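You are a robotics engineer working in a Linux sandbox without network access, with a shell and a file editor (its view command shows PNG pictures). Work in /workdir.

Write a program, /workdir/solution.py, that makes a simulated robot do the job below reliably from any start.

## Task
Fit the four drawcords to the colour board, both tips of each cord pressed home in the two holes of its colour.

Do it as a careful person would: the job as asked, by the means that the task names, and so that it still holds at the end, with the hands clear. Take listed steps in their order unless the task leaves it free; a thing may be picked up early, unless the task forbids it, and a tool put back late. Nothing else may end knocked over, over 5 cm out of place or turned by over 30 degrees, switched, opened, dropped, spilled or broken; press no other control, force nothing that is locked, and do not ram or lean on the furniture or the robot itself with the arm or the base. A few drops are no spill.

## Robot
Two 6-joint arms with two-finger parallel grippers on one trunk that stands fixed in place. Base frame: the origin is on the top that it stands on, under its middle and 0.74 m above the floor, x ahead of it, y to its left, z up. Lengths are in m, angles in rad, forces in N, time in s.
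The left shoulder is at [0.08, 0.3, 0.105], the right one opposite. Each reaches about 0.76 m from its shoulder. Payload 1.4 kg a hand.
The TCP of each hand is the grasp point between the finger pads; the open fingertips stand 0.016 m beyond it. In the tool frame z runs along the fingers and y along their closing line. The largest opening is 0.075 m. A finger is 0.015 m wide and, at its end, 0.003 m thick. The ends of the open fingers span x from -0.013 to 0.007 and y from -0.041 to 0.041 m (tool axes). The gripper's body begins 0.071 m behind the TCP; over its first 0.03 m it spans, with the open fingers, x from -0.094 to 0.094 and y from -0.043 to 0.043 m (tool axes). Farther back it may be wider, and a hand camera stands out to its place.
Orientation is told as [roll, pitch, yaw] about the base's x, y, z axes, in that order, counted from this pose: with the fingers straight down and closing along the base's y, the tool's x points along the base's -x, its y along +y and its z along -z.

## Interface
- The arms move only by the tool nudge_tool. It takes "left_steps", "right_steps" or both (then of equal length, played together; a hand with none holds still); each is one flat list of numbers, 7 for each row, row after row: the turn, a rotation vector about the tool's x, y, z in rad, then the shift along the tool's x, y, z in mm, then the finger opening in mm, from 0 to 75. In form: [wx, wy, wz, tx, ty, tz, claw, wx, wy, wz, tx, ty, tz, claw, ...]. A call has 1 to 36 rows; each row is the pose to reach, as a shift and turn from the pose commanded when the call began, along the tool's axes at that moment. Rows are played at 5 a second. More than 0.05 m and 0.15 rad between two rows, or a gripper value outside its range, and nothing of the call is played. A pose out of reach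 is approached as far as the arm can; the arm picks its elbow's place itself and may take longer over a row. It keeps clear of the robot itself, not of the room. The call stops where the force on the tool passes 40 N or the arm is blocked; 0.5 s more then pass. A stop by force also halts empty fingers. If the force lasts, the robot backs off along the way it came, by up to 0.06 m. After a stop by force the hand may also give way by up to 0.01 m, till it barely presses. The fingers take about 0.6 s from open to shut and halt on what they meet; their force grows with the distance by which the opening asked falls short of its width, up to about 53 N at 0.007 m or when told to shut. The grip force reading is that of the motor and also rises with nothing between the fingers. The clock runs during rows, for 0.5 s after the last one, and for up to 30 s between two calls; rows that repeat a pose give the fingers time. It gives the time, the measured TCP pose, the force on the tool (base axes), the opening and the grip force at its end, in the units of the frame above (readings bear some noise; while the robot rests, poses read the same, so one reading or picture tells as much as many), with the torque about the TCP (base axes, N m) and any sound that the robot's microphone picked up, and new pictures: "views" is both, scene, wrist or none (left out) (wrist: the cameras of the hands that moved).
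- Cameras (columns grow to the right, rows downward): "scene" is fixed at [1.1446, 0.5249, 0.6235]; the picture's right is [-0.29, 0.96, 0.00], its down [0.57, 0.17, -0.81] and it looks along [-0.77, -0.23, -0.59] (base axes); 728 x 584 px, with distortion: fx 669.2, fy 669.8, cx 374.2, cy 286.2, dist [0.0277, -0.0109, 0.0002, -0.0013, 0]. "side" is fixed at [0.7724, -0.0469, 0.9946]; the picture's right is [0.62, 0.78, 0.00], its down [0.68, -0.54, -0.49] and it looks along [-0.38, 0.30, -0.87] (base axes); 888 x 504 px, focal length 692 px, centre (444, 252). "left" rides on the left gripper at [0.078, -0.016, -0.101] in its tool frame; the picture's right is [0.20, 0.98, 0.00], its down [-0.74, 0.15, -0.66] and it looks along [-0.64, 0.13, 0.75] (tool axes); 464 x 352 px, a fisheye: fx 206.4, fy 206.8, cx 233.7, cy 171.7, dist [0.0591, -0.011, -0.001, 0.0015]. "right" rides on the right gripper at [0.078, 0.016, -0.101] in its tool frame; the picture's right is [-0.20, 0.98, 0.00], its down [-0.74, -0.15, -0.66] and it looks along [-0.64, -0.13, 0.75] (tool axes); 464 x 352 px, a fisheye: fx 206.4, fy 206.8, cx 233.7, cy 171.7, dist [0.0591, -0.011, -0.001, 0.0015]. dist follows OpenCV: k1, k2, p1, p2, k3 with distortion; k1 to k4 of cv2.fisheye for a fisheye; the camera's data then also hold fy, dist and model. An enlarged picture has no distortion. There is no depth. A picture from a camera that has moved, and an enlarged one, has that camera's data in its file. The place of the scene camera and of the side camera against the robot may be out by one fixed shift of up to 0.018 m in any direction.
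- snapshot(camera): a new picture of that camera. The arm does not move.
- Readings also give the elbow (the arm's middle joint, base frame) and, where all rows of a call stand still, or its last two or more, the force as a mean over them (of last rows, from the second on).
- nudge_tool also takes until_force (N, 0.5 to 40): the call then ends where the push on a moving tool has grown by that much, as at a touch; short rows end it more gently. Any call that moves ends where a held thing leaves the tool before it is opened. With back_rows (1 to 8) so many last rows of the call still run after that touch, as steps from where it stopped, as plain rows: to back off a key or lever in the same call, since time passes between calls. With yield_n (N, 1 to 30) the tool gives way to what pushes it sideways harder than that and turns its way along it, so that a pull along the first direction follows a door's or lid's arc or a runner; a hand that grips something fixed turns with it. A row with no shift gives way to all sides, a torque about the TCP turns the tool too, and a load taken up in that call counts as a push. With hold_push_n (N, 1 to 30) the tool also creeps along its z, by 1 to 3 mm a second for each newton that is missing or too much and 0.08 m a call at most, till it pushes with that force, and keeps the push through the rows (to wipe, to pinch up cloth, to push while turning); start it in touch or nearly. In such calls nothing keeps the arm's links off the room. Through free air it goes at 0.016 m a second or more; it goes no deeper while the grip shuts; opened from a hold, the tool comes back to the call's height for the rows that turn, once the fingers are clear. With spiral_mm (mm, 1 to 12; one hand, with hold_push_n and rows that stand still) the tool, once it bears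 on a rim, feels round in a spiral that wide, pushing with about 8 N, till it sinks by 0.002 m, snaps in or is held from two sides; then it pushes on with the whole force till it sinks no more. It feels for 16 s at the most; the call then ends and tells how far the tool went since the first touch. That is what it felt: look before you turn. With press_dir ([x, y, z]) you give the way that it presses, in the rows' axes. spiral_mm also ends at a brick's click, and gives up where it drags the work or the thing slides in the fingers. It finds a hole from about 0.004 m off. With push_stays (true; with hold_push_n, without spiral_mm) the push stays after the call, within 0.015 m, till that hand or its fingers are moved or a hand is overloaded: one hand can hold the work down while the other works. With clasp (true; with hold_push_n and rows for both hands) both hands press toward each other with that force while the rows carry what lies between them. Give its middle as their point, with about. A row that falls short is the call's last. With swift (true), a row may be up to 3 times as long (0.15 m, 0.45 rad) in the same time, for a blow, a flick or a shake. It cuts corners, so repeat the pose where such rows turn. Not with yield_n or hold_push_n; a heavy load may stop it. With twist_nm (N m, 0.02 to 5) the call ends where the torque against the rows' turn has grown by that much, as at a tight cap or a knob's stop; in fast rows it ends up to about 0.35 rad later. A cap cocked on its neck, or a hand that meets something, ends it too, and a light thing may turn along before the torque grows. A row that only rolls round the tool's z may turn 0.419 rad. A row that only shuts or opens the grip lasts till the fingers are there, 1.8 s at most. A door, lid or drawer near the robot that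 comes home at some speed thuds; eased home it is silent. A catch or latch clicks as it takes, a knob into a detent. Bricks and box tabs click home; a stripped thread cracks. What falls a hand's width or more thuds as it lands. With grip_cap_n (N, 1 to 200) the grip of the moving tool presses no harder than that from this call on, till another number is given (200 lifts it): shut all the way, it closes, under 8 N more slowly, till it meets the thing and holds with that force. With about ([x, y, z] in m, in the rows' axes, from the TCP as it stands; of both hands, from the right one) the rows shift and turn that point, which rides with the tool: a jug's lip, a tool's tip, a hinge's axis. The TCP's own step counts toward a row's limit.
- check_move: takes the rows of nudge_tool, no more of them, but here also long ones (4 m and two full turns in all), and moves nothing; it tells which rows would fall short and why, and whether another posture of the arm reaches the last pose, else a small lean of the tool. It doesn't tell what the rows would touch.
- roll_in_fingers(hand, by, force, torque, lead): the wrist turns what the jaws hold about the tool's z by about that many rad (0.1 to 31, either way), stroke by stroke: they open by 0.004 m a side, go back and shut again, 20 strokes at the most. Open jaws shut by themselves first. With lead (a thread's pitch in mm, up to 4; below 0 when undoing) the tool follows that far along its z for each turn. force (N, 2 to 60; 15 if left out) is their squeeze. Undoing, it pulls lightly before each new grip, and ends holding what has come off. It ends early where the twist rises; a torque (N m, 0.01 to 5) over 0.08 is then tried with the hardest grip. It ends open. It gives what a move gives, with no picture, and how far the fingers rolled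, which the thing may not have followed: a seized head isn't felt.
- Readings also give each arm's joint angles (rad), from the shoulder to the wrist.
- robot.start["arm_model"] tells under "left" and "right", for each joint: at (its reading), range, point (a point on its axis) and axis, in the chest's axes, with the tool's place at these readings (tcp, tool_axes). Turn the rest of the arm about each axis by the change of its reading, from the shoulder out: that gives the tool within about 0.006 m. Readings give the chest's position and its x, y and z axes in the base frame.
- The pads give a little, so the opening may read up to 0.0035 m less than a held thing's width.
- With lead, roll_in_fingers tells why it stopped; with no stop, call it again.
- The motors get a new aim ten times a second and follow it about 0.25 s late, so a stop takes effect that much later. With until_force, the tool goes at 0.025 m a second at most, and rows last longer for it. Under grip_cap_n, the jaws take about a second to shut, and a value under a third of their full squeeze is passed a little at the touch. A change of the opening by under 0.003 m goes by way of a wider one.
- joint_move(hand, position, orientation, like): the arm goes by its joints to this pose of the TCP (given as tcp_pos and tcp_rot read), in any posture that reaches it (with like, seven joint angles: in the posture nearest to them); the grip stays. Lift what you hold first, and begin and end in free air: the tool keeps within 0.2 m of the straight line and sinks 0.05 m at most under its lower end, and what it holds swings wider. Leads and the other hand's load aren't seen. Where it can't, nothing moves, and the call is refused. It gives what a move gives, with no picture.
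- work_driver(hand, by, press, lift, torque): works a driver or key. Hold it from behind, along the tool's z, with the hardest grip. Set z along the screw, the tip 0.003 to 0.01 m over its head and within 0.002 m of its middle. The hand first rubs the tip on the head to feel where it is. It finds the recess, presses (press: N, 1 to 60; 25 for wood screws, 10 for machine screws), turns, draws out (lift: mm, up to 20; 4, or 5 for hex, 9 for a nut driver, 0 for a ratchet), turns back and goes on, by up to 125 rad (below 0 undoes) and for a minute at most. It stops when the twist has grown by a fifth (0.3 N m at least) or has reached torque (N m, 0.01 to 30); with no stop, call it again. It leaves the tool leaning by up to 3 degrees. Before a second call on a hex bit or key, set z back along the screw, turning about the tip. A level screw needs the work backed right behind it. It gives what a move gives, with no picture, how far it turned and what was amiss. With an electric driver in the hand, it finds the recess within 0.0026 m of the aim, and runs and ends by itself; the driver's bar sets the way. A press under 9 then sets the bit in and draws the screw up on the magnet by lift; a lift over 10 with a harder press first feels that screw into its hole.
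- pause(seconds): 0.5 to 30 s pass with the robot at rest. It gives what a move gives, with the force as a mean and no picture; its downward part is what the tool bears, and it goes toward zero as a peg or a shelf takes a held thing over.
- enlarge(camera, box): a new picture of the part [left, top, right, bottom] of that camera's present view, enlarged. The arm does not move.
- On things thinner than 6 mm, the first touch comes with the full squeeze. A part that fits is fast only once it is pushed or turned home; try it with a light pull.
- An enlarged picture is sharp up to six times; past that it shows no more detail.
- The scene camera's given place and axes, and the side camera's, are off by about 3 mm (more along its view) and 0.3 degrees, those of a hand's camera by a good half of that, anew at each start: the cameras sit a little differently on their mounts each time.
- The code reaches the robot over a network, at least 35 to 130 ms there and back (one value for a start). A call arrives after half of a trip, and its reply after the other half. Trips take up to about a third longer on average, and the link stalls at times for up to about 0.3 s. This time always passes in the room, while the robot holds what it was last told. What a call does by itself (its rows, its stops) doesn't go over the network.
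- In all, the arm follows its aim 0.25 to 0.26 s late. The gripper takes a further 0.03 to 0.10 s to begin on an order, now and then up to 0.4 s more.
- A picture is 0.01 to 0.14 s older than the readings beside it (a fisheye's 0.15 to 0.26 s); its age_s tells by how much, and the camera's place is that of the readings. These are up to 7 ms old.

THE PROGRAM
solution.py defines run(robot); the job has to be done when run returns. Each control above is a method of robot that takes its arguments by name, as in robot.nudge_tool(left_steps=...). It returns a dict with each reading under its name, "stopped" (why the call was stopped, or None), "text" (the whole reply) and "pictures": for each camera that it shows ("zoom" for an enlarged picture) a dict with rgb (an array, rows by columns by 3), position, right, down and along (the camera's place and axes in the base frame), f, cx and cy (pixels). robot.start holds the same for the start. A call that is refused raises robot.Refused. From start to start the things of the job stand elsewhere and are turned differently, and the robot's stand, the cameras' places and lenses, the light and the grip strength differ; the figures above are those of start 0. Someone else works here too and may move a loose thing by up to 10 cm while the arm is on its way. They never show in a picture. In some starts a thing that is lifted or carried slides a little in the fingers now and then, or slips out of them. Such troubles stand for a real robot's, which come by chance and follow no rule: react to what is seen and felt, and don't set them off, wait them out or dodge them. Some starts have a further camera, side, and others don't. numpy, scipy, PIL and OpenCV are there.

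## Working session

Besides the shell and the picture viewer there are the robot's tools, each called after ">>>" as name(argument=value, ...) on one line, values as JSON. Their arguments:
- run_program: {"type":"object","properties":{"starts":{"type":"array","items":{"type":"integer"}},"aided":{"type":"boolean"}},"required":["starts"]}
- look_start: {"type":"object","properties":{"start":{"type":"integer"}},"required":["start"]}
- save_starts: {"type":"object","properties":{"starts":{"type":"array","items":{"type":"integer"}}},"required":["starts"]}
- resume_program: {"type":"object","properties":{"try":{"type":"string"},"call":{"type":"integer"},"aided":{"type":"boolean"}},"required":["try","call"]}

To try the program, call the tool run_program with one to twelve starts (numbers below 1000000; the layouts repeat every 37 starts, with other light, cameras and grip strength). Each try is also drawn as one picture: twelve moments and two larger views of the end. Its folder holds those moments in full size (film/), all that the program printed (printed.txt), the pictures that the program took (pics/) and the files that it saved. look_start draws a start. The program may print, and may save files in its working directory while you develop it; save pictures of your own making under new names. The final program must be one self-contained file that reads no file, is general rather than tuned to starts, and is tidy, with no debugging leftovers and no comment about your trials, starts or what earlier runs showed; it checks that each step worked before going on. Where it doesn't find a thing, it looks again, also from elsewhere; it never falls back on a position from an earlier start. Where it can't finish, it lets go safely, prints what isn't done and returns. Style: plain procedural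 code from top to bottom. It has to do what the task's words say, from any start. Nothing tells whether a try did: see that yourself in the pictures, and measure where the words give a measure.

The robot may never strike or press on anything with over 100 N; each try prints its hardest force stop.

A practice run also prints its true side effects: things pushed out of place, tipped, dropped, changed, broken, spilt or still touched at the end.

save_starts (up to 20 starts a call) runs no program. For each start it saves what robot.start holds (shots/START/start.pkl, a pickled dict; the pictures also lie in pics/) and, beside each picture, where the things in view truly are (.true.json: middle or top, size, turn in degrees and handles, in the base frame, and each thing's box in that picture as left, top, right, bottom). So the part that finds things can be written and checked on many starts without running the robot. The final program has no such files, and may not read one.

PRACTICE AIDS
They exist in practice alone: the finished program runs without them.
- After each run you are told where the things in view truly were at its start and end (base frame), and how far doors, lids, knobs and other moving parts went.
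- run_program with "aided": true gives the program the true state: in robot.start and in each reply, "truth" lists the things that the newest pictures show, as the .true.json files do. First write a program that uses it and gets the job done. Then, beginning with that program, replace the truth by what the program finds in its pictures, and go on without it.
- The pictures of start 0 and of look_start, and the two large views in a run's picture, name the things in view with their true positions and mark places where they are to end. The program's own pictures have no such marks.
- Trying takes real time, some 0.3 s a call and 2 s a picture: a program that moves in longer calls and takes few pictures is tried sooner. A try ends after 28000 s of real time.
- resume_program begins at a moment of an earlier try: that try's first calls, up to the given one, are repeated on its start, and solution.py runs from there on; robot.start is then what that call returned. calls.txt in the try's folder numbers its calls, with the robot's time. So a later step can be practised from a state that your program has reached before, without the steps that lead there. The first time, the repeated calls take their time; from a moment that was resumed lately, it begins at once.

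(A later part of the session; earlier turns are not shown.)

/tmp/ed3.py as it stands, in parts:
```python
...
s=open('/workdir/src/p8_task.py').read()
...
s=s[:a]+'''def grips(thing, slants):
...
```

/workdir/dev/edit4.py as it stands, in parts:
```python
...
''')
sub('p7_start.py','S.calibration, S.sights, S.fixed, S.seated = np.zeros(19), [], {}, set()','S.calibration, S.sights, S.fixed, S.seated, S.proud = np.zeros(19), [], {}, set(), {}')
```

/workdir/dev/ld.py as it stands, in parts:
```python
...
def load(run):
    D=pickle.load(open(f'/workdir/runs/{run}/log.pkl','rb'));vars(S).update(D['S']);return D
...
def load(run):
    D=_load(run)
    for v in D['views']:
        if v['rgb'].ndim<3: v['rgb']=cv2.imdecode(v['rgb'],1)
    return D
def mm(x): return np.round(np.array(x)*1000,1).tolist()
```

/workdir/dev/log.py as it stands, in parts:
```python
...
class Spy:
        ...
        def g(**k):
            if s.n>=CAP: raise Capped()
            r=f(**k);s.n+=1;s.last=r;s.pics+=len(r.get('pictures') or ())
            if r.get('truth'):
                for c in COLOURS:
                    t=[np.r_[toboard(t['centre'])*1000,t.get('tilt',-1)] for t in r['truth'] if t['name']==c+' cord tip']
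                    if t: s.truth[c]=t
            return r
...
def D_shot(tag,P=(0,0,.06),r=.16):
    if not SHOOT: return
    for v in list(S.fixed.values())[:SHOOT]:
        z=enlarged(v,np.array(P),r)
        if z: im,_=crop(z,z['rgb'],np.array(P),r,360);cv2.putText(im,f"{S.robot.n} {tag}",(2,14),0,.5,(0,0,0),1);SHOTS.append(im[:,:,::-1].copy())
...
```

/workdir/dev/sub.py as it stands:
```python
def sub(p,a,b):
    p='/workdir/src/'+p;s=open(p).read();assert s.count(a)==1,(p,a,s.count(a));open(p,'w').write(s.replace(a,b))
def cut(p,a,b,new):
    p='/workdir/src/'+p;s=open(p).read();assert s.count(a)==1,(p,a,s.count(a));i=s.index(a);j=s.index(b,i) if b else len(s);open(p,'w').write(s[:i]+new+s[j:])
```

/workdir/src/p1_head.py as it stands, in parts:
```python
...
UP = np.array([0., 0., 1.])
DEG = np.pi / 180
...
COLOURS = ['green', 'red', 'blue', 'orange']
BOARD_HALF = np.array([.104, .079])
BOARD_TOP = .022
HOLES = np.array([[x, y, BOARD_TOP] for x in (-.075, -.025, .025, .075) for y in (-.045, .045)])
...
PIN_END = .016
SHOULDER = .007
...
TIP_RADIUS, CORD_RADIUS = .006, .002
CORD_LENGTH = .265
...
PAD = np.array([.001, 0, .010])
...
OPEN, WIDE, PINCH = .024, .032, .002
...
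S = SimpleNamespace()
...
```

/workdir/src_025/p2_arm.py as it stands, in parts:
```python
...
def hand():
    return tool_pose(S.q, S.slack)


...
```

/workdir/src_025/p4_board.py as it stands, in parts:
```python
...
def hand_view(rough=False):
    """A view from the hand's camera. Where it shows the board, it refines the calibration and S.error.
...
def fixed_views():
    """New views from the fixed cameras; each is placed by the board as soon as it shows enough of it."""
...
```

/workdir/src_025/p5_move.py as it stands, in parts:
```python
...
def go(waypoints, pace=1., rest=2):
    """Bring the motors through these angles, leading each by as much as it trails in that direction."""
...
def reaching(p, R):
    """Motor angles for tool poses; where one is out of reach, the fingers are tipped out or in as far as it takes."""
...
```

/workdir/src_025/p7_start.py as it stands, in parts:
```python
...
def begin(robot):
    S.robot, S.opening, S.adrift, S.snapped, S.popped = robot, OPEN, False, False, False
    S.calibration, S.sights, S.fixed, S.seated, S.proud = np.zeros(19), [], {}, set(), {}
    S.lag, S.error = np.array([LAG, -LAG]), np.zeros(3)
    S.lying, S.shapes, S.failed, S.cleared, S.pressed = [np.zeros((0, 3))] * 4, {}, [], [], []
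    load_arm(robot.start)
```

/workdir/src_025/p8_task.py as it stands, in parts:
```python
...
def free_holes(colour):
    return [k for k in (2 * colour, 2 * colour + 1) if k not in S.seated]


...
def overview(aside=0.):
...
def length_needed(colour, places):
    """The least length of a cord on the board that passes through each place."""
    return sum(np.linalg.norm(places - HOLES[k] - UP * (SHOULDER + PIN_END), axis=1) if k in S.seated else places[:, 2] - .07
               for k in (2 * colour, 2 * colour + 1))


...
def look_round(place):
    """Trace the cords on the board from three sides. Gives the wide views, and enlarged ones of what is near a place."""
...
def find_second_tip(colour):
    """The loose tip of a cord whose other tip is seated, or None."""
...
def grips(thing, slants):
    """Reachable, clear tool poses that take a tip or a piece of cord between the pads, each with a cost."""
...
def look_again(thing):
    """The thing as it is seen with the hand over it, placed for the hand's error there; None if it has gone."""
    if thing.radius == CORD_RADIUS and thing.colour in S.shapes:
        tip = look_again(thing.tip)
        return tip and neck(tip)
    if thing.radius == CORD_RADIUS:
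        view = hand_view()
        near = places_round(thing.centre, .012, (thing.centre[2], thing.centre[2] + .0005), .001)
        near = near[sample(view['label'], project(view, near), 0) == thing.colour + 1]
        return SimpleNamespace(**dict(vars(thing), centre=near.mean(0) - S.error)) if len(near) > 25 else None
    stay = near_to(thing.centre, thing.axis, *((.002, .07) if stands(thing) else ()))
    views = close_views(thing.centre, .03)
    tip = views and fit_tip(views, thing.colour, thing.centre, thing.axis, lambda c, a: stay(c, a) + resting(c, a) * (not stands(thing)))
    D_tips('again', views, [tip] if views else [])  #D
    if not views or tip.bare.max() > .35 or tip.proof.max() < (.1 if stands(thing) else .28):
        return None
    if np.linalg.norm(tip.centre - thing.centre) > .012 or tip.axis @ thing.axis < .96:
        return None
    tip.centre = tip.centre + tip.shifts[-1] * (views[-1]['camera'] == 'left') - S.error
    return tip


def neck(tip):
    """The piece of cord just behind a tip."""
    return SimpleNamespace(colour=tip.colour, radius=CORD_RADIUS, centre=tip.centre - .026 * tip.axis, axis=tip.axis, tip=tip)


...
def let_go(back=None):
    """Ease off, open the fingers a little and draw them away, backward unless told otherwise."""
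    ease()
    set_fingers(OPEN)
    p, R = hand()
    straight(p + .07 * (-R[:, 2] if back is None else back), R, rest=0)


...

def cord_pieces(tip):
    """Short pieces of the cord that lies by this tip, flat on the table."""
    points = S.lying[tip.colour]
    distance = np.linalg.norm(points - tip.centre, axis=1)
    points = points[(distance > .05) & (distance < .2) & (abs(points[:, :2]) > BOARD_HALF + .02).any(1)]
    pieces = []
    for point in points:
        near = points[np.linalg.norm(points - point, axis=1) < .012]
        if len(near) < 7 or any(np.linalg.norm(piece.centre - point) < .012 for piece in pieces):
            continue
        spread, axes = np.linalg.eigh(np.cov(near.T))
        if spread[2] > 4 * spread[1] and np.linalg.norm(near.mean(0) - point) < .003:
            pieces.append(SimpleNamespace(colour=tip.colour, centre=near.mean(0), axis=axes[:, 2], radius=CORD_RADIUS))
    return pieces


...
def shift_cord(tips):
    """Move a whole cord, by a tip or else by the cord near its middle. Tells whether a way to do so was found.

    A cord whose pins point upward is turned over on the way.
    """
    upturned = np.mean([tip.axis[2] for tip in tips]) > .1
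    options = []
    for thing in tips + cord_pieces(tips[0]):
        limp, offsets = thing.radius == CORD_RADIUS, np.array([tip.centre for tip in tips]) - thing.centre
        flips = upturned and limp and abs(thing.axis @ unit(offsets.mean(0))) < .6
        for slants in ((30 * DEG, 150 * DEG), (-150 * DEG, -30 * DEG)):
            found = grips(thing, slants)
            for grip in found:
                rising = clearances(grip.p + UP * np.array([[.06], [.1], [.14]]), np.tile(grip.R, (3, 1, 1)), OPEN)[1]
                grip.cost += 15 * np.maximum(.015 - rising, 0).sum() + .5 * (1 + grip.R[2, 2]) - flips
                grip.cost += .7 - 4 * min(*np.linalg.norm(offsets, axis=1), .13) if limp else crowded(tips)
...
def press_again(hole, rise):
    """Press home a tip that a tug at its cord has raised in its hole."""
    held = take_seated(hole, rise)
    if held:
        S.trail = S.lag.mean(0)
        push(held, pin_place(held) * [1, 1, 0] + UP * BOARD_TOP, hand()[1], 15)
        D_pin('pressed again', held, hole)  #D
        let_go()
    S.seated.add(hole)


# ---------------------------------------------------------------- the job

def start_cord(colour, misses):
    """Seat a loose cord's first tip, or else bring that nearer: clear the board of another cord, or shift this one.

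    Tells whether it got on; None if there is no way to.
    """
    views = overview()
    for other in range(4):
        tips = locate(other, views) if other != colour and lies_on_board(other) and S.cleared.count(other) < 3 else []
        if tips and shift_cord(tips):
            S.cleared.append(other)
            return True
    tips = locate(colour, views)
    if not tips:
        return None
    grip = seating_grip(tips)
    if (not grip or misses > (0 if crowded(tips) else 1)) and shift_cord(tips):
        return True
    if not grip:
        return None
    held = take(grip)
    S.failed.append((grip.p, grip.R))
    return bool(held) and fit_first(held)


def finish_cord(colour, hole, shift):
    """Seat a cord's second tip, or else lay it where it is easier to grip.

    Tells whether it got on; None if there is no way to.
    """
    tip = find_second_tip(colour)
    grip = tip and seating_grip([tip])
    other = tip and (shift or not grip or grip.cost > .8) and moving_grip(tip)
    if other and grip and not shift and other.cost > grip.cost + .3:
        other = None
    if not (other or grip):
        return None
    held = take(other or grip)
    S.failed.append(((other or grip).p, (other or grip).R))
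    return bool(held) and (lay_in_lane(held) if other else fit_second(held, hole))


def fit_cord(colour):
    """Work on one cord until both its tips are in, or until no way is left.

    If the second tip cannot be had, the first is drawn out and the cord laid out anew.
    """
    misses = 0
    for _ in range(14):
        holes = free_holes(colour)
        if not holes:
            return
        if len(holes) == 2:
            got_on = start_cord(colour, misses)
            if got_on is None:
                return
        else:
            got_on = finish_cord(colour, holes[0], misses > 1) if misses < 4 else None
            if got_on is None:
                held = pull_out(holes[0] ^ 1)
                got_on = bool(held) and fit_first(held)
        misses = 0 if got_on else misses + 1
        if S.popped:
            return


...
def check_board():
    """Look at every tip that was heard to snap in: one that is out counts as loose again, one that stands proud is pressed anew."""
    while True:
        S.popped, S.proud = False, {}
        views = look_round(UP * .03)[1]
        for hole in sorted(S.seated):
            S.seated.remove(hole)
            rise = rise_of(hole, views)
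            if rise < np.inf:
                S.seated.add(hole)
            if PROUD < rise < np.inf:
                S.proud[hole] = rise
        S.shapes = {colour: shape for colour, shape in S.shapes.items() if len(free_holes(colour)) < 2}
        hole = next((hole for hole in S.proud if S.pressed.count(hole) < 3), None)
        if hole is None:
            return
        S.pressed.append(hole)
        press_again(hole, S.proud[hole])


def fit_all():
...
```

View /workdir/viz/m1.png

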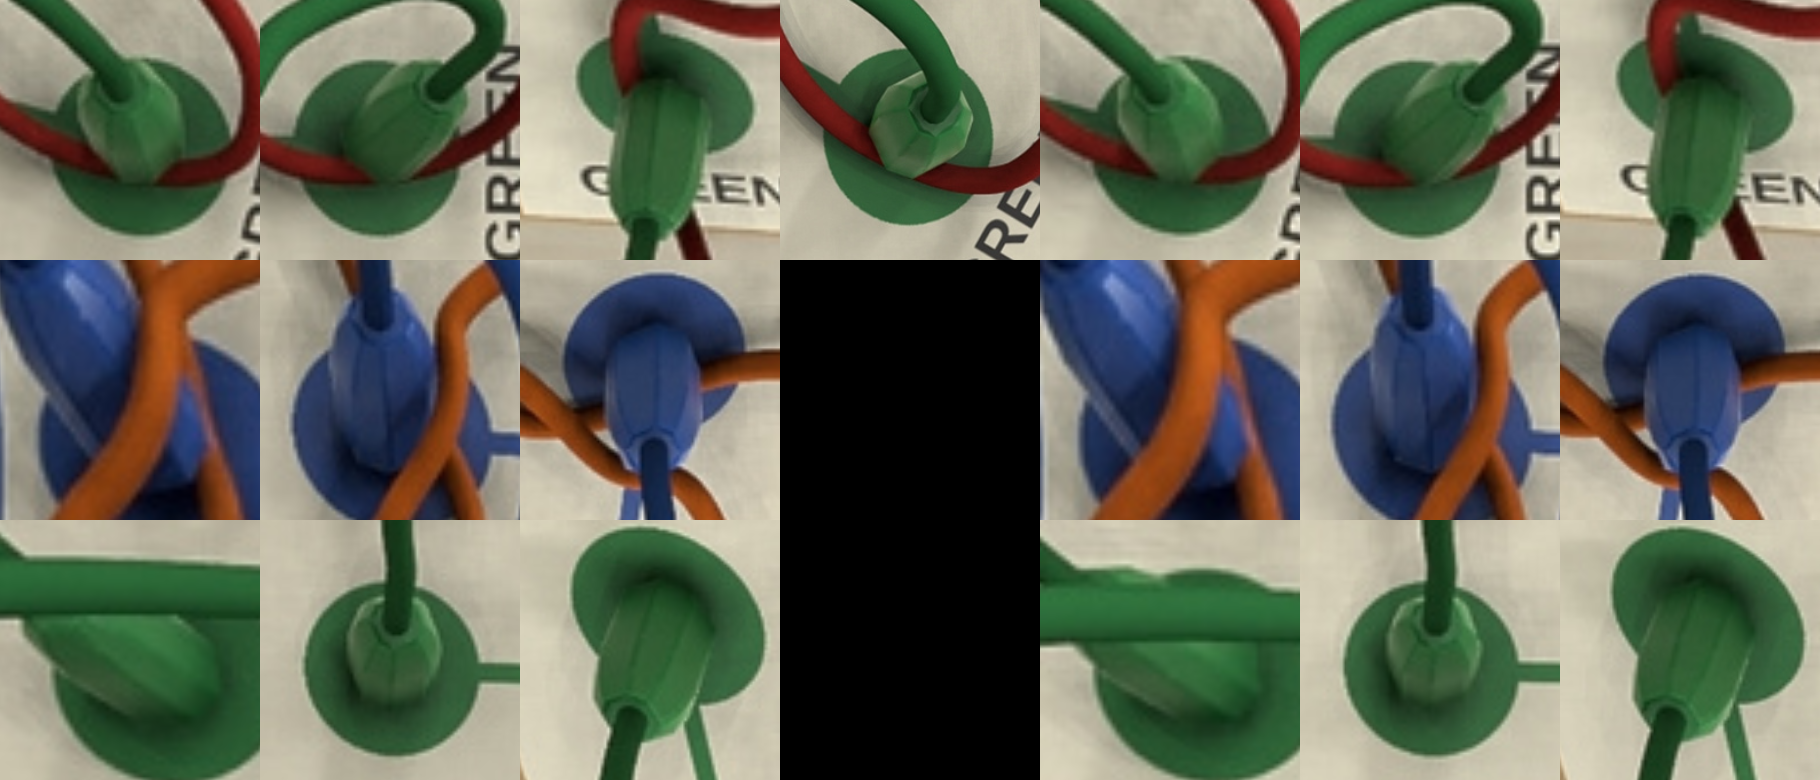

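```bash
cd /workdir; cat > dev/t15.py <<'EOF'
exec(open('/workdir/dev/ld.py').read())
for f in sorted(glob.glob('/workdir/runs/02[2345]_start*/log.pkl')):
    D=pickle.load(open(f,'rb'));out=[]
    for c in (3,2,1,0):
        st=[s for s in D['states'] if 'shapes' in s and {2*c,2*c+1}<=s['seated'] and c in s['shapes']]
        if not st: continue
        P=st[0]['shapes'][c]
        if len(P)==30: continue
        d=[np.linalg.norm((P-HOLES[k]-UP*.004),axis=1).min() for k in range(2*c)]
        top=P[P[:,2]>P[:,2].max()-.01].mean(0)
        out.append(f"{COLOURS[c][0]} top({(top[0]-HOLES[2*c][0])*1e3:4.0f},{top[2]*1e3:3.0f}) x[{(P[:,0].min()-HOLES[2*c][0])*1e3:4.0f}] d{min(d+[.099])*1e3:3.0f}")
    print(f.split('/')[-2].ljust(13),' | '.join(out))
EOF
python3 dev/t15.py
```

```text
022_start0    o top( -13,141) x[ -15] d 56 | b top( -48,117) x[ -70] d 55 | r top( -51,124) x[ -75] d 57
022_start11   o top( -34,148) x[ -41] d 58 | b top( -13,157) x[ -21] d 56 | r top(  10,152) x[ -11] d 58 | g top( -14,155) x[ -27] d 99
022_start2    o top( -43,140) x[ -55] d 58 | b top( -28,148) x[ -45] d 64 | r top( -42,207) x[ -47] d 58 | g top(  10,156) x[  -9] d 99
022_start21   o top( -41, 89) x[ -75] d 28 | b top( -48,124) x[ -71] d 53 | r top( -18,150) x[ -28] d 61 | g top( -14,155) x[ -27] d 99
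022_start26   o top( -13,172) x[ -15] d 58 | b top( -34, 79) x[ -77] d 29 | r top(  -8,152) x[ -23] d 62 | g top( -47,134) x[ -65] d 99
022_start7    o top( -14,151) x[ -18] d 58 | b top( -53,149) x[ -57] d 60 | r top( -42,149) x[ -46] d 61 | g top( -50,133) x[ -65] d 99
023_start0    o top( -16,144) x[ -23] d 58 | b top( -48,124) x[ -69] d 56 | r top( 142,171) x[ -67] d 58 | g top( -21, 68) x[ -69] d 99
023_start1    o top(  20,116) x[   1] d 58 | b top( -52,125) x[ -72] d 57 | r top( -41,140) x[ -60] d 61 | g top( -11,149) x[ -25] d 99
023_start3    o top(   7,148) x[  -3] d 58 | b top(  47,128) x[  -1] d 60 | r top( -46,132) x[ -67] d 58 | g top(  -6, 76) x[ -57] d 99
023_start5    o top( -53,117) x[ -73] d 56 | b top(  16,156) x[  -1] d 67 | r top( -39,182) x[ -67] d 59 | g top(   2,152) x[  -9] d 99
023_start6    
023_start7    o top(  -8,153) x[ -15] d 58 | b top( -12,155) x[ -23] d 62 | r top( -45,201) x[ -47] d 61 | g top( -49,133) x[ -65] d 99
023_start8    o top( -16,152) x[ -25] d 58 | b top( -36,141) x[ -53] d 56 | r top( -30,131) x[ -67] d 59
023_start9    o top(  31,120) x[  -3] d 58 | b top( -40,103) x[ -64] d 34 | r top( -42,190) x[ -59] d 59 | g top( -49,110) x[ -75] d 99
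024_start10   o top(   1,173) x[  -3] d 54 | b top( -12,150) x[ -29] d 58 | r top( -29,150) x[ -39] d 60 | g top(  28,141) x[   3] d 99
024_start12   o top( -37,103) x[ -64] d 54 | b top( -36,143) x[ -53] d 56 | r top( -41,134) x[ -55] d 58 | g top( -38,141) x[ -57] d 99
024_start14   o top( -34,150) x[ -43] d 58 | b top( -60,137) x[ -69] d 56 | r top( -16,165) x[ -23] d 61 | g top( -44,115) x[ -69] d 99
024_start15   o top( -54, 99) x[ -57] d 13 | b top(  25,157) x[   3] d 62 | r top( -51,124) x[ -70] d 58 | g top( -11,152) x[ -21] d 99
024_start16   o top( -52,124) x[ -71] d 58 | b top( -28,143) x[ -45] d 44 | r top( -19,157) x[ -35] d 58 | g top(  -9,170) x[ -29] d 99
024_start18   o top( -53,119) x[ -72] d 56 | b top(   0,156) x[ -13] d 59 | r top(  -3,169) x[  -3] d 62 | g top( -51,131) x[ -73] d 99
024_start6    o top( -60,115) x[ -75] d 56 | b top( -50,126) x[ -69] d 50 | r top(  -1,143) x[ -15] d 58 | g top( -25,149) x[ -67] d 99
024_start8    o top( -20,149) x[ -32] d 56 | b top( -53,124) x[ -71] d 56 | r top( -36,148) x[ -59] d 30 | g top( -49,103) x[ -73] d 99
025_start131  o top( -53,125) x[ -71] d 46 | b top(  -7,156) x[ -29] d 67 | r top( -44,134) x[ -63] d 59 | g top( -43, 99) x[ -81] d 99
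025_start133  o top( -46,127) x[ -64] d 57 | b top( -50,102) x[ -69] d 53 | r top(  -9,156) x[ -23] d 58 | g top( -21,150) x[ -33] d 99
025_start134  o top( -26, 63) x[ -79] d 13 | b top( -29,149) x[ -41] d 60 | r top( -42,142) x[ -59] d 60 | g top( -12,151) x[ -25] d 99
025_start136  o top( -21,149) x[ -25] d 58 | b top( -52,125) x[ -73] d 58 | r top( -41, 82) x[ -68] d 39 | g top( -27, 99) x[ -73] d 99
025_start139  o top( -60,124) x[ -72] d 55 | b top(  -5,156) x[ -15] d 56 | r top(  11,146) x[  -3] d 62 | g top( -48,133) x[ -65] d 99
025_start140  o top( -10,155) x[ -15] d 56 | b top( -13,152) x[ -29] d 57 | r top( -11,156) x[ -27] d 58 | g top( -37,109) x[ -65] d 99
025_start141  o top(  18,155) x[ -19] d 58 | b top( -20,150) x[ -33] d 62 | r top(   3,147) x[  -7] d 58 | g top( -48,127) x[ -67] d 99
```

View /workdir/runs/025_start134/shots0.jpg

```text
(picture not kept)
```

```bash
cd /workdir; cat > dev/t15.py <<'EOF'
exec(open('/workdir/dev/ld.py').read())
for f in sorted(glob.glob('/workdir/runs/02[2345]_start*/log.pkl')):
    D=pickle.load(open(f,'rb'));out=[]
    for c in (3,2,1):
        st=[s for s in D['states'] if 'shapes' in s and {2*c,2*c+1}<=s['seated'] and c in s['shapes'] and len(s['shapes'][c])!=30]
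        o=[];last=None
        for s in st:
            P=s['shapes'][c];mid=P[np.linalg.norm(P[:,None]-HOLES[2*c:2*c+2]-UP*.02,axis=2).min(1)>.05]
            if not len(mid): continue
            m=np.median(mid,0);key=len(s['seated'])
            d=min([np.linalg.norm((P-HOLES[k]-UP*.004),axis=1).min() for k in range(8) if k not in s['seated']]+[.099])
            if key!=last and key<=10-2*c: o.append(f"{(m[0]-HOLES[2*c][0])*1e3:.0f},{m[2]*1e3:.0f}"+(f"!{d*1e3:.0f}" if d<.03 else ''))
            last=key
        out.append(COLOURS[c][0]+' '+' '.join(o).ljust(27))
    print(f.split('/')[-2].ljust(13),'|'.join(out))
EOF
python3 dev/t15.py
```

```text
022_start0    o -1,115                     |b -41,100 -44,97 -54,75      |r -47,105                    
022_start11   o -32,123 -18,124 -31,121    |b -9,131 -7,137 -9,131       |r 5,133 12,121               
022_start2    o -32,108 -72,59 -73,51      |b -22,125 -22,125 -17,122    |r -11,129 -13,140 -7,115     
022_start21   o -50,74!28 -43,61 -57,59    |b -38,101 -38,101 -43,88 -51,82 -49,93 -49,93|r -7,123 -4,133 -11,115      
022_start26   o 17,139 9,139 7,139         |b -52,76!29 -55,53 -63,52!30 |r -4,123 -3,130 5,140        
022_start7    o -9,123 -8,133 -9,121       |b -13,101 -7,97 -37,93       |r -35,133 -36,137 -70,77     
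023_start0    o -7,123 -19,13 -53,57       |b -37,99 -31,101 -33,97      |r -29,114 -45,99!28 -60,53   
023_start1    o 47,84 53,91 46,83          |b -39,101 -43,113 -63,41!27  |r -38,113 -31,114 19,197     
023_start3    o 5,121 7,129 5,116 7,131 5,118|b 61,100 35,66 34,65         |r -44,113 -61,98 -63,43      
023_start5    o -45,100 -49,101 -55,92     |b 18,137 18,137 19,137       |r -39,105 -45,121 -71,42     
023_start6    o                            |b                            |r                            
023_start7    o -1,122 -1,137 -3,129       |b -7,131 -9,140 -8,131       |r -11,129 -15,137 -11,117    
023_start8    o -7,125 -19,121 -19,122     |b -27,115 -30,115 -29,115    |r -39,107 -40,107            
023_start9    o 31,99 55,90 38,97 38,95 55,91|b -25,87                     |r -28,113 -31,97 -30,99 -31,105
024_start10   o 5,131 5,123 1,125          |b -5,122 -5,138 -8,123       |r -20,121 -9,123 -19,115     
024_start12   o -40,87 -45,76!22 -41,76    |b -25,115 -24,122 -27,122    |r -31,108 -31,115 -29,107    
024_start14   o -25,122 -25,123 -24,119    |b -33,106 -31,107 -49,65     |r -3,131 12,139 -3,131       
024_start15   o -50,70!13 -51,35 -51,42    |b 27,131 31,145 27,129       |r -44,99 -35,101 -46,97      
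024_start16   o -41,100 -43,97 -42,98      |b -23,123 -21,121 -22,123    |r -14,131 -11,125 -15,125    
024_start18   o -43,99 -49,97 -48,91       |b 3,137 7,137 -1,136         |r 44,123 42,111 41,122       
024_start6    o -51,98 -59,92!30 -68,69    |b -44,105 -47,115 -33,115    |r 1,115 2,125 1,115          
024_start8    o -15,131 -15,131 -13,130    |b -47,100 -51,100 -70,41!24  |r -36,115!30 -37,93 -41,68   
025_start131  o -47,105 -48,105 -37,93     |b 1,132 -5,149 -1,133        |r -35,114 -51,117 -51,117    
025_start133  o -33,105 -33,101 -35,90     |b -45,89 -39,90 -35,67       |r 1,125 -12,146 -3,131       
025_start134  o -51,61!13 -55,42!21 -66,36!22|b -17,123 -51,53 -55,57      |r -38,101 -35,114 -41,33     
025_start136  o -17,125 -18,135 -17,123    |b -40,106 -40,106 -45,66     |r -51,74 -43,75 -49,67       
025_start139  o -48,99 -49,91 -51,91       |b -1,131 -7,138 -1,131       |r 9,122 11,123 11,117        
025_start140  o -8,131 -7,140 -9,123       |b -5,124 -6,132 -5,123       |r -3,132 4,134 -4,125        
025_start141  o 14,131 17,135 13,129       |b -13,123 -14,137 -13,120    |r 3,117 9,132 3,117          
```

```bash
cd /workdir; cat dev/sub.py; cat > dev/edit5.py <<'EOF'
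from sub import *
f='../src/p8_task.py'
sub(f,'''    if thing.radius == CORD_RADIUS and thing.colour in S.shapes:
        tip = look_again(thing.tip)
        return tip and neck(tip)
    if thing.radius == CORD_RADIUS:
        view = hand_view()
''','''    if hasattr(thing, 'tip'):
        tip = look_again(thing.tip)
        return tip and neck(tip)
    if thing.radius == CORD_RADIUS:
        view = hand_view()
        if thing.colour in S.shapes:
            return SimpleNamespace(**dict(vars(thing), centre=thing.centre + .005 * hand()[1][:, 2] - S.error))
''')
sub(f,'''def cord_pieces(tip):
    """Short pieces of the cord that lies by this tip, flat on the table."""
    points = S.lying[tip.colour]
    distance = np.linalg.norm(points - tip.centre, axis=1)
    points = points[(distance > .05) & (distance < .2) & (abs(points[:, :2]) > BOARD_HALF + .02).any(1)]
    pieces = []
    for point in points:
        near = points[np.linalg.norm(points - point, axis=1) < .012]
        if len(near) < 7 or any(np.linalg.norm(piece.centre - point) < .012 for piece in pieces):
            continue
        spread, axes = np.linalg.eigh(np.cov(near.T))
        if spread[2] > 4 * spread[1] and np.linalg.norm(near.mean(0) - point) < .003:
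            pieces.append(SimpleNamespace(colour=tip.colour, centre=near.mean(0), axis=axes[:, 2], radius=CORD_RADIUS))
    return pieces
''','''def cord_pieces(colour, points, reach):
    """Short, nearly straight pieces of a cord that fills these places."""
    pieces = []
    for point in points:
        near = points[np.linalg.norm(points - point, axis=1) < reach]
        if len(near) < 7 or any(np.linalg.norm(piece.centre - point) < .012 for piece in pieces):
            continue
        spread, axes = np.linalg.eigh(np.cov(near.T))
        if spread[2] > 4 * spread[1] and np.linalg.norm(near.mean(0) - point) < reach / 4:
            pieces.append(SimpleNamespace(colour=colour, centre=near.mean(0), axis=axes[:, 2], radius=CORD_RADIUS))
    return pieces


def lying_pieces(tip):
    """Pieces of the cord that lies by this tip, flat on the table."""
    points = S.lying[tip.colour]
    distance = np.linalg.norm(points - tip.centre, axis=1)
    return cord_pieces(tip.colour, points[(distance > .05) & (distance < .2) & (abs(points[:, :2]) > BOARD_HALF + .02).any(1)], .012)
''')
sub(f,'for thing in tips + cord_pieces(tips[0]):','for thing in tips + lying_pieces(tips[0]):')
sub(f,'''# ---------------------------------------------------------------- the job
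''','''# ---------------------------------------------------------------- keeping fitted cords off the other holes

def take_arch(colour, cost_of):
    """Pinch a fitted cord from above, at a place whose cost is low. Gives what is held, or None."""
    options = []
    for piece in sorted(cord_pieces(colour, S.shapes[colour], .016), key=lambda piece: cost_of(piece.centre))[:8]:
        for grip in grips(piece, (30 * DEG, 150 * DEG)) + grips(piece, (-150 * DEG, -30 * DEG)):
            grip.cost += cost_of(piece.centre) + 1 + grip.R[2, 2]
            options.append(grip)
    if not options:
        return None
    grip = min(options, key=lambda grip: grip.cost)
    S.failed.append((grip.p, grip.R))
    return take(grip)


def lean_away(colour):
    """Carry a fitted cord's arch over to the side where the holes are filled."""
    hinge = np.array([HOLES[2 * colour, 0], 0, BOARD_TOP + SHOULDER + PIN_END])
    if take_arch(colour, lambda place: 10 * (.12 - np.linalg.norm((place - hinge)[::2]))):
        p, R = hand()
        x, y, z = p + R @ PAD - hinge
        angles, radius = np.linspace(np.arctan2(x, z), 45 * DEG, 9)[1:], .9 * min(np.hypot(x, z), .11)
        way = hinge + np.c_[radius * np.sin(angles), np.linspace(y, 0, 9)[1:], radius * np.cos(angles)]
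        go(reaching(way - R @ PAD, R), .5)
        D_shot('leant')  #D
        let_go(UP)


# ---------------------------------------------------------------- the job
''')
EOF
cd dev; python3 edit5.py; cd ..; cat > dev/e14.py <<'EOF'
def restore(robot,run,n):
    D=pickle.load(open(f'/workdir/runs/{run}/log.pkl','rb'));vars(S).update(D['S']);S.robot=robot
    m=[e for e in D['log'] if e['n']<=n][-1];S.q,S.command=m['q'],m['c'];S.reply=robot.start;S.slack=np.tanh((S.command[0]-S.q[0])/.003)
    robot.start['pictures']={c:0 for c in S.fixed}
    st=[s for s in D['states'] if s['n']<=n and 'shapes' in s][-1];S.shapes,S.seated,S.lying=dict(st['shapes']),set(st['seated']),list(st['lying'])
    S.failed,S.cleared,S.pressed,S.proud,S.opening=[],[],[],{},OPEN
    fixed_views()
    return D
def _run(robot):
    restore(robot,'025_start134',228);S.cur=3
    D_shot('before')
    lean_away(3);D_shot('after');look_round(UP*.03);D_shot('after')
    S.robot.pause(seconds=30);D_shot('30 s');S.robot.pause(seconds=30);D_shot('60 s')
EOF
dev/build.sh side 2 dev/e14.py
cat > dev/t16.py <<'EOF'
exec(open('/workdir/dev/ld.py').read())
D=load('025_start134');n=228
st=[s for s in D['states'] if s['n']<=n and 'shapes' in s][-1];S.shapes,S.seated,S.lying=dict(st['shapes']),set(st['seated']),list(st['lying']);S.failed=[]
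for p in cord_pieces(3,S.shapes[3],.016): print(mm(p.centre),p.axis.round(2))
def take(g): print(mm(g.p),g.R[:,2],g.cost,g.slant/DEG)
t=time.time();lean_away(3);print(time.time()-t)
EOF
python3 dev/t16.py
```

```text
def sub(p,a,b):
    p='/workdir/src/'+p;s=open(p).read();assert s.count(a)==1,(p,a,s.count(a));open(p,'w').write(s.replace(a,b))
def cut(p,a,b,new):
    p='/workdir/src/'+p;s=open(p).read();assert s.count(a)==1,(p,a,s.count(a));i=s.index(a);j=s.index(b,i) if b else len(s);open(p,'w').write(s[:i]+new+s[j:])
[-1.1, 45.5, 42.6] [-0.07  0.03  1.  ]
[13.3, 39.1, 62.6] [-0.85  0.45 -0.27]
[27.1, 28.8, 63.3] [-0.72  0.69  0.06]
[42.4, 11.0, 63.3] [-0.66  0.75 -0.  ]
[41.7, 51.5, 40.0] [-0.67 -0.42 -0.62]
[57.6, -4.4, 63.2] [-0.7   0.72  0.04]
[67.5, -19.5, 63.1] [ 0.27 -0.95  0.16]
[71.5, -34.6, 62.3] [ 0.26 -0.76 -0.6 ]
[12.7, 39.6, 72.6] [ 0.137  -0.1067 -0.9848] 0.5871655105603142 -84.28111417425993
0.81772780418396
```

>>> resume_program(try="025_start134", call=228, aided=true)

```text
start 134: the program ran to its end; ended at 439 s after 29 calls; force stops 0; side effects: none; picture: runs/027_start134/film.png
truly, at the start (base frame, m): green drawcord middle [0.55, 0.449, 0.003]; green cord tip middle [0.582, 0.372, 0.006], turned 36.0 degrees; green cord tip middle [0.616, 0.397, 0.006], turned 36.0 degrees; red drawcord middle [0.385, 0.139, 0.003]; red cord tip middle [0.449, 0.085, 0.006], turned 65.0 degrees; red cord tip middle [0.467, 0.123, 0.006], turned 65.0 degrees; blue drawcord middle [0.633, 0.557, 0.003]; blue cord tip middle [0.676, 0.485, 0.006], turned 45.0 degrees; blue cord tip middle [0.705, 0.515, 0.006], turned 45.0 degrees; orange drawcord middle [0.428, 0.205, 0.003]; orange cord tip middle [0.487, 0.192, 0.006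], turned 57.0 degrees; orange cord tip middle [0.51, 0.227, 0.006], turned 57.0 degrees; stock carton middle [0.272, 0.675, 0.06], turned 41.0 degrees; mailer right front ear middle [0.107, -0.21, 0.002], turned to -0.0 degrees (shut 90.0, open 0.0); mailer right inner wall middle [0.098, -0.1, 0.002], turned to 0.0 degrees (shut 90.0, open 0.0); mailer right wall top middle [0.076, -0.122, 0.002], turned to 0.0 degrees (shut 90.0, open 0.0)
truly, at the end (base frame, m): green drawcord middle [0.55, 0.449, 0.003]; green cord tip middle [0.582, 0.372, 0.006], turned 36.0 degrees; green cord tip middle [0.616, 0.397, 0.006], turned 36.0 degrees; red drawcord middle [0.385, 0.139, 0.003]; red cord tip middle [0.449, 0.085, 0.006], turned 65.0 degrees; red cord tip middle [0.467, 0.123, 0.006], turned 65.0 degrees; blue drawcord middle [0.633, 0.557, 0.003]; blue cord tip middle [0.676, 0.485, 0.006], turned 45.0 degrees; blue cord tip middle [0.705, 0.515, 0.006], turned 45.0 degrees; orange drawcord middle [0.47, 0.395, 0.079]; orange cord tip middle [0.458, 0.426, 0.029], turned -10.0 degrees; orange cord tip middle [0.522, 0.362, 0.029], turned -19.0 degrees; stock carton middle [0.272, 0.675, 0.06], turned 41.0 degrees; mailer right front ear middle [0.107, -0.21, 0.002], turned to -0.0 degrees (shut 90.0, open 0.0); mailer right inner wall middle [0.098, -0.1, 0.002], turned to 0.0 degrees (shut 90.0, open 0.0); mailer right wall top middle [0.076, -0.122, 0.002], turned to 0.0 degrees (shut 90.0, open 0.0)
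truly, parts that move: mailer right front ear turns from 90 (shut) to 0 (open) degrees: -0 at the start, -0 to -0 on the way, -0 at the end; mailer right inner wall turns from 90 (shut) to 0 (open) degrees: 0 at the start, 0 to 0 on the way, 0 at the end; mailer right wall top turns from 90 (shut) to 0 (open) degrees: 0 at the start, 0 to 0 on the way, 0 at the end; mailer front wall turns from 90 (shut) to 0 (open) degrees: 0 at the start, 0 to 0 on the way, 0 at the end
calls 29 pictures 15 cpu 5 no side [6, 7]
```

View /workdir/runs/027_start134/shots0.jpg

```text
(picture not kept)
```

```bash
cd /workdir; cat runs/027_start134/trace.txt | cut -c1-200
```

```text
[2 343s] take 0.002 slant -84 cost 0.59 [ 0.14 -0.11 -0.98] [12.7, 39.6, 72.6]
[6 351s] down [-1.5, -0.9, -0.7] F [0.9, -0.4, 2.8] open 0.0319
[8 355s] shut [-1.4, -1.1, -2.5] F [-0.6, 0.0, 0.7] open 0.0031
[24 377s] shapes {3: (77, [20, -44, 53], [96, 58, 137])}
```

```bash
cd /workdir; cat > dev/t17.py <<'EOF'
exec(open('/workdir/dev/ld.py').read())
for f in sorted(glob.glob('/workdir/runs/02[2345]_start*/log.pkl')):
    D=pickle.load(open(f,'rb'));out=[]
    for s in D['states']:
        for c,P in s.get('shapes',{}).items():
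            for k in s['seated']:
                if k//2!=c and len(P) not in (30,120):
                    d=np.linalg.norm(P-HOLES[k]-UP*.002,axis=1)
                    if d.min()<.016: out.append(f"{s['n']}:{COLOURS[c][0]}{k} {d.min()*1e3:.0f} {np.round((P[d.argmin()]-HOLES[k])*1e3).astype(int).tolist()}")
    if out: print(f.split('/')[-2].ljust(13),' | '.join(out))
EOF
python3 dev/t17.py
```

```text
022_start0    584:b2 15 [5, -13, 7]
022_start11   483:r4 7 [3, -6, 4]
022_start21   387:r5 6 [-5, 1, 5] | 479:r5 5 [-1, 1, 7] | 571:r5 7 [3, -3, 7]
022_start7    323:b7 10 [-7, -7, 3]
023_start7    332:r7 9 [-7, -3, 7]
024_start10   309:r6 6 [-2, -5, 4]
025_start133  531:b2 15 [13, 7, 3] | 585:b2 15 [13, 7, 3]
025_start134  336:o5 12 [-1, -11, 7] | 462:o5 14 [-9, -11, 3] | 518:o5 14 [-9, -11, 3] | 518:r5 13 [-9, 1, 11] | 558:o5 14 [-9, -11, 3] | 558:r5 13 [-9, -3, 11] | 627:r5 11 [-9, -3, 7] | 703:r0 16 [-1, -13, 11] | 703:r5 9 [7, 1, 7] | 726:r5 9 [7, 1, 7] | 747:r5 7 [7, 1, 3] | 769:r5 8 [7, 1, 5]
025_start136  530:g5 14 [-1, 9, 13]
025_start140  315:r6 9 [-7, -5, 3]
```

```bash
cd /workdir; cat > dev/edit6.py <<'EOF'
from sub import *
f='p8_task.py'
cut(f,'def take_arch(colour','# ---------------------------------------------------------------- the job','''def lean_away(colour, hole):
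    """Pinch a fitted cord near the top of its arch, and carry that over to the side away from a hole."""
    hinge, options = np.array([HOLES[2 * colour, 0], 0, BOARD_TOP + SHOULDER + PIN_END]), []
    S.leant.append(colour)
    for piece in cord_pieces(colour, S.shapes[colour], .016):
        piece.reach = np.linalg.norm((piece.centre - hinge)[::2])
        options += [piece] if length_needed(colour, piece.centre[None]) < CORD_LENGTH else []
    options = [grip for piece in sorted(options, key=lambda piece: -piece.reach)[:8]
               for slants in ((30 * DEG, 150 * DEG), (-150 * DEG, -30 * DEG)) for grip in grips(piece, slants)]
    if not options:
        return
    grip = min(options, key=lambda grip: grip.cost - 10 * grip.thing.reach + grip.R[2, 2])
    held = take(grip)
    S.failed.append((grip.p, grip.R))
    if held:
        x, y, z = grip.thing.centre - hinge
        angles = np.linspace(np.arctan2(x, z), np.copysign(35 * DEG, hinge[0] - HOLES[hole, 0]), 9)[1:]
        radius = .9 * min(grip.thing.reach, .11)
        way = hinge + np.c_[radius * np.sin(angles), np.linspace(y, 0, 9)[1:], radius * np.cos(angles)]
        go(reaching(way - grip.R @ PAD, grip.R), .5)
        D_shot('leant')  #D
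        let_go(UP)


def hanging_over(hole, reach, beyond):
    """The other fitted cords that come within reach of a hole, or lean this far beyond its row."""
    colours = []
    for colour, points in S.shapes.items():
        past = (points[:, 0] - HOLES[hole, 0]) * np.sign(HOLES[hole, 0] - HOLES[2 * colour, 0])
        near = np.linalg.norm(points - HOLES[hole], axis=1) < reach
        if colour != hole // 2 and not free_holes(colour) and S.leant.count(colour) < 4 and (near | (past > beyond)).sum() > 3:
            colours.append(colour)
    return colours


def clear_holes(colour):
    """Lean a fitted cord away from this colour's empty holes, where a tip would pinch it. Tells whether there was one."""
    for hole in free_holes(colour):
        for other in hanging_over(hole, .035, .005):
            lean_away(other, hole)
            look_round(UP * .03)
            return True
    return False


''')
sub(f,'''    """Seat a loose cord's first tip, or else bring that nearer: clear the board of another cord, or shift this one.

    Tells whether it got on; None if there is no way to.
    """
    views = overview()
''','''    """Seat a loose cord's first tip, or else bring that nearer: clear the board of another cord, or shift this one.

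    Tells whether it got on; None if there is no way to.
    """
    if clear_holes(colour):
        return True
    views = overview()
''')
sub(f,'''    tip = find_second_tip(colour)
    grip = tip and''','''    tip = find_second_tip(colour)
    if clear_holes(colour):
        return True
    grip = tip and''')
sub(f,'''        S.pressed.append(hole)
        press_again''','''        S.pressed.append(hole)
        for other in hanging_over(hole, .03, np.inf):
            lean_away(other, hole)
        press_again''')
sub(f,'for _ in range(14):','for _ in range(18):')
sub(f,'''    """Press home a tip that a tug at its cord has raised in its hole."""''','''    """Press home a tip that stands raised in its hole."""''')
sub('p7_start.py','S.lying, S.shapes, S.failed, S.cleared, S.pressed = [np.zeros((0, 3))] * 4, {}, [], [], []','S.lying, S.shapes = [np.zeros((0, 3))] * 4, {}\n    S.failed, S.cleared, S.pressed, S.leant = [], [], [], []')
EOF
cd dev; python3 edit6.py; cd ..; cat > dev/res.py <<'EOF'
def restore(robot,run,n):
    D=pickle.load(open(f'/workdir/runs/{run}/log.pkl','rb'));vars(S).update(D['S']);S.robot=robot
    m=[e for e in D['log'] if e['n']<=n][-1];S.q,S.command=m['q'],m['c'];S.reply=robot.start;S.slack=np.tanh((S.command[0]-S.q[0])/.003)
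    robot.start['pictures']={c:0 for c in S.fixed}
    st=[s for s in D['states'] if s['n']<=n and 'shapes' in s][-1];S.shapes,S.seated,S.lying=dict(st['shapes']),set(st['seated']),list(st['lying'])
    S.failed,S.cleared,S.pressed,S.leant,S.proud,S.opening=[],[],[],[],{},OPEN
    fixed_views()
    return D
EOF
cat dev/res.py > dev/e14.py; cat >> dev/e14.py <<'EOF'
CAP=200
def _run(robot):
    restore(robot,'025_start134',711);S.cur=0
    S.opening=0;let_go()
    D_shot('before');check_board();D_shot('after');print(S.proud)
EOF
dev/build.sh side 2 dev/e14.py
```

```text
(no output)
```

>>> resume_program(try="025_start134", call=711, aided=true)

```text
start 134: the program ran to its end; ended at 1286 s after 125 calls; force stops 0; side effects: none; picture: runs/028_start134/film.png
truly, at the start (base frame, m): green drawcord middle [0.55, 0.449, 0.003]; green cord tip middle [0.582, 0.372, 0.006], turned 36.0 degrees; green cord tip middle [0.616, 0.397, 0.006], turned 36.0 degrees; red drawcord middle [0.385, 0.139, 0.003]; red cord tip middle [0.449, 0.085, 0.006], turned 65.0 degrees; red cord tip middle [0.467, 0.123, 0.006], turned 65.0 degrees; blue drawcord middle [0.633, 0.557, 0.003]; blue cord tip middle [0.676, 0.485, 0.006], turned 45.0 degrees; blue cord tip middle [0.705, 0.515, 0.006], turned 45.0 degrees; orange drawcord middle [0.428, 0.205, 0.003]; orange cord tip middle [0.487, 0.192, 0.006], turned 57.0 degrees; orange cord tip middle [0.51, 0.227, 0.006], turned 57.0 degrees; stock carton middle [0.272, 0.675, 0.06], turned 41.0 degrees; mailer right front ear middle [0.107, -0.21, 0.002], turned to -0.0 degrees (shut 90.0, open 0.0); mailer right inner wall middle [0.098, -0.1, 0.002], turned to 0.0 degrees (shut 90.0, open 0.0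); mailer right wall top middle [0.076, -0.122, 0.002], turned to 0.0 degrees (shut 90.0, open 0.0)
truly, at the end (base frame, m): green drawcord middle [0.371, 0.294, 0.105]; green cord tip middle [0.352, 0.32, 0.029], turned -25.0 degrees; green cord tip middle [0.416, 0.257, 0.031], turned 110.0 degrees; red drawcord middle [0.419, 0.293, 0.049]; red cord tip middle [0.451, 0.292, 0.029], turned 77.0 degrees; red cord tip middle [0.388, 0.355, 0.029], turned -24.0 degrees; blue drawcord middle [0.422, 0.352, 0.061]; blue cord tip middle [0.422, 0.391, 0.031], turned -16.0 degrees; blue cord tip middle [0.486, 0.327, 0.03], turned 114.0 degrees; orange drawcord middle [0.451, 0.39, 0.043]; orange cord tip middle [0.458, 0.426, 0.029], turned -10.0 degrees; orange cord tip middle [0.521, 0.362, 0.029], turned -19.0 degrees; stock carton middle [0.272, 0.675, 0.06], turned 41.0 degrees; mailer right front ear middle [0.107, -0.21, 0.002], turned to -0.0 degrees (shut 90.0, open 0.0); mailer right inner wall middle [0.098, -0.1, 0.002], turned to 0.0 degrees (shut 90.0, open 0.0); mailer right wall top middle [0.076, -0.122, 0.002], turned to 0.0 degrees (shut 90.0, open 0.0)
truly, parts that move: mailer right front ear turns from 90 (shut) to 0 (open) degrees: -0 at the start, -0 to -0 on the way, -0 at the end; mailer right inner wall turns from 90 (shut) to 0 (open) degrees: 0 at the start, 0 to 0 on the way, 0 at the end; mailer right wall top turns from 90 (shut) to 0 (open) degrees: 0 at the start, 0 to 0 on the way, 0 at the end; mailer front wall turns from 90 (shut) to 0 (open) degrees: 0 at the start, 0 to 0 on the way, 0 at the end
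{0: np.float64(0.002006624830545891)}
calls 125 pictures 54 cpu 36 no side [0, 1, 2, 3, 4, 5, 6, 7]
```

```bash
cd /workdir; grep -v "check [1-46-7]" runs/028_start134/trace.txt | cut -c1-200
```

```text
[15 1094s] shapes {0: (102, [-100, -46, 53], [-64, 50, 161])}
[15 1094s] check 0 1.00 2.1 1 g[-73, -45, 31] az91 tilt1 p[0.38 0.44 0.59 0.61] b0.03 e[0, -3, 0]/4 
[15 1094s] check 5 1.00 0.8 1 b[25, 46, 30] az-81 tilt2 p[0.52 0.49 0.46 0.36] b0.02 e[-1, -1, -1]/5 
[15 1094s] take 0.002 slant -65 cost 0.09 [ 0.14 -0.13 -0.98] [-44.3, -40.7, 85.2]
[19 1108s] down [0.8, 0.2, 1.3] F [0.2, 0.7, 0.9] open 0.0317
[21 1112s] shut [1.0, -1.3, -0.0] F [0.3, -0.5, 0.9] open 0.0023
[26 1119s] take 0.006 slant 30 cost 0.18 [ 0.49  0.09 -0.87] [-80.8, -46.0, 45.2]
[31 1129s] again 1 g[-75, -45, 31] az-54 tilt0 p[0.15 0.37] b0.01 e[-1, -2, 0]/6 
[33 1133s] down [-0.0, -1.3, 2.2] F [0.0, 0.9, 1.4] open 0.0324
[34 1135s] shut [1.9, -1.0, 2.5] F [-1.6, 0.0, 2.9] open 0.0116
[35 1138s] pressed again [-2.5, -0.1, -10.1] F [-0.2, 0.7, 14.5]
[48 1154s] shapes {0: (104, [-100, -44, 37], [-60, 50, 155])}
[48 1154s] check 0 1.00 1.7 1 g[-73, -45, 31] az132 tilt1 p[0.37 0.4  0.57 0.59] b0.04 e[-1, -2, 0]/5 
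[48 1154s] check 5 1.00 1.0 1 b[25, 46, 30] az-83 tilt2 p[0.54 0.49 0.47 0.37] b0.02 e[-1, -1, -1]/5 
[48 1154s] take 0.002 slant 147 cost 0.25 [-0.12 -0.76 -0.63] [-25.4, -29.2, 78.9]
[52 1164s] down [1.2, 0.2, 1.8] F [0.2, 1.1, 0.5] open 0.0317
[54 1168s] shut [0.5, 0.8, -0.2] F [0.1, 1.2, 2.7] open 0.0036
[59 1175s] take 0.006 slant 30 cost 0.26 [ 0.43  0.25 -0.87] [-80.1, -47.9, 44.9]
[63 1181s] again 1 g[-74, -45, 31] az-32 tilt0 p[0.   0.38] b0.00 e[-1, -2, 0]/6 
[65 1185s] down [-0.5, -0.8, 0.2] F [-0.5, -0.4, 1.7] open 0.0317
[66 1186s] shut [-0.3, -0.7, 0.4] F [-1.2, -1.7, 3.0] open 0.0119
[67 1189s] pressed again [-0.8, -0.9, -9.0] F [1.1, -0.6, 14.7]
[81 1207s] shapes {0: (95, [-100, -44, 53], [-64, 50, 155])}
[81 1207s] check 0 1.00 1.7 1 g[-73, -45, 31] az119 tilt1 p[0.3  0.4  0.56 0.62] b0.03 e[-1, -1, 0]/5 
[81 1207s] check 5 1.00 1.1 1 b[25, 46, 30] az-88 tilt1 p[0.51 0.47 0.47 0.36] b0.02 e[-1, -1, -1]/5 
[81 1207s] take 0.006 slant 35 cost 0.3 [ 0.59  0.06 -0.81] [-81.6, -46.0, 44.7]
[85 1217s] again 1 g[-75, -44, 30] az-30 tilt0 p[0.   0.33] b0.00 e[-3, -1, -1]/5 
[87 1222s] down [0.2, -0.2, 0.0] F [-0.1, -0.4, 1.0] open 0.0321
[88 1224s] shut [-0.2, 1.2, -1.2] F [-2.2, -0.9, 3.6] open 0.0116
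[89 1227s] pressed again [-1.6, 0.3, -10.0] F [-2.5, 0.5, 15.4]
[102 1244s] shapes {0: (103, [-102, -44, 37], [-64, 54, 155])}
[102 1244s] check 0 1.00 1.7 1 g[-73, -44, 31] az62 tilt1 p[0.35 0.36 0.58 0.61] b0.04 e[0, -1, 0]/6 
[102 1244s] check 5 1.00 0.7 1 b[25, 46, 30] az-92 tilt2 p[0.52 0.48 0.47 0.36] b0.02 e[-1, -1, -1]/5 
[102 1244s] take 0.006 slant 25 cost 0.65 [ 0.39  0.22 -0.89] [-29.4, -48.0, 45.8]
[106 1253s] again 1 r[-25, -45, 31] az83 tilt0 p[0.  0.4] b0.00 e[-1, -2, 0]/4 
[108 1257s] down [-0.6, -1.1, 2.7] F [0.0, -1.7, 2.2] open 0.0327
[109 1259s] shut [-1.6, 0.0, 2.6] F [-1.0, -1.2, 3.5] open 0.0114
[110 1262s] pressed again [0.2, -1.6, -10.6] F [0.4, -0.9, 15.6]
[124 1281s] shapes {0: (73, [-103, -46, 53], [-68, 50, 155])}
[124 1281s] check 0 1.00 2.0 1 g[-73, -44, 31] az35 tilt1 p[0.39 0.36 0.56 0.64] b0.05 e[0, -1, 0]/5 
[124 1281s] check 5 1.00 0.9 1 b[25, 46, 30] az-85 tilt2 p[0.49 0.48 0.47 0.36] b0.01 e[-1, -1, -1]/5 
```

View /workdir/runs/028_start134/shots0.jpg

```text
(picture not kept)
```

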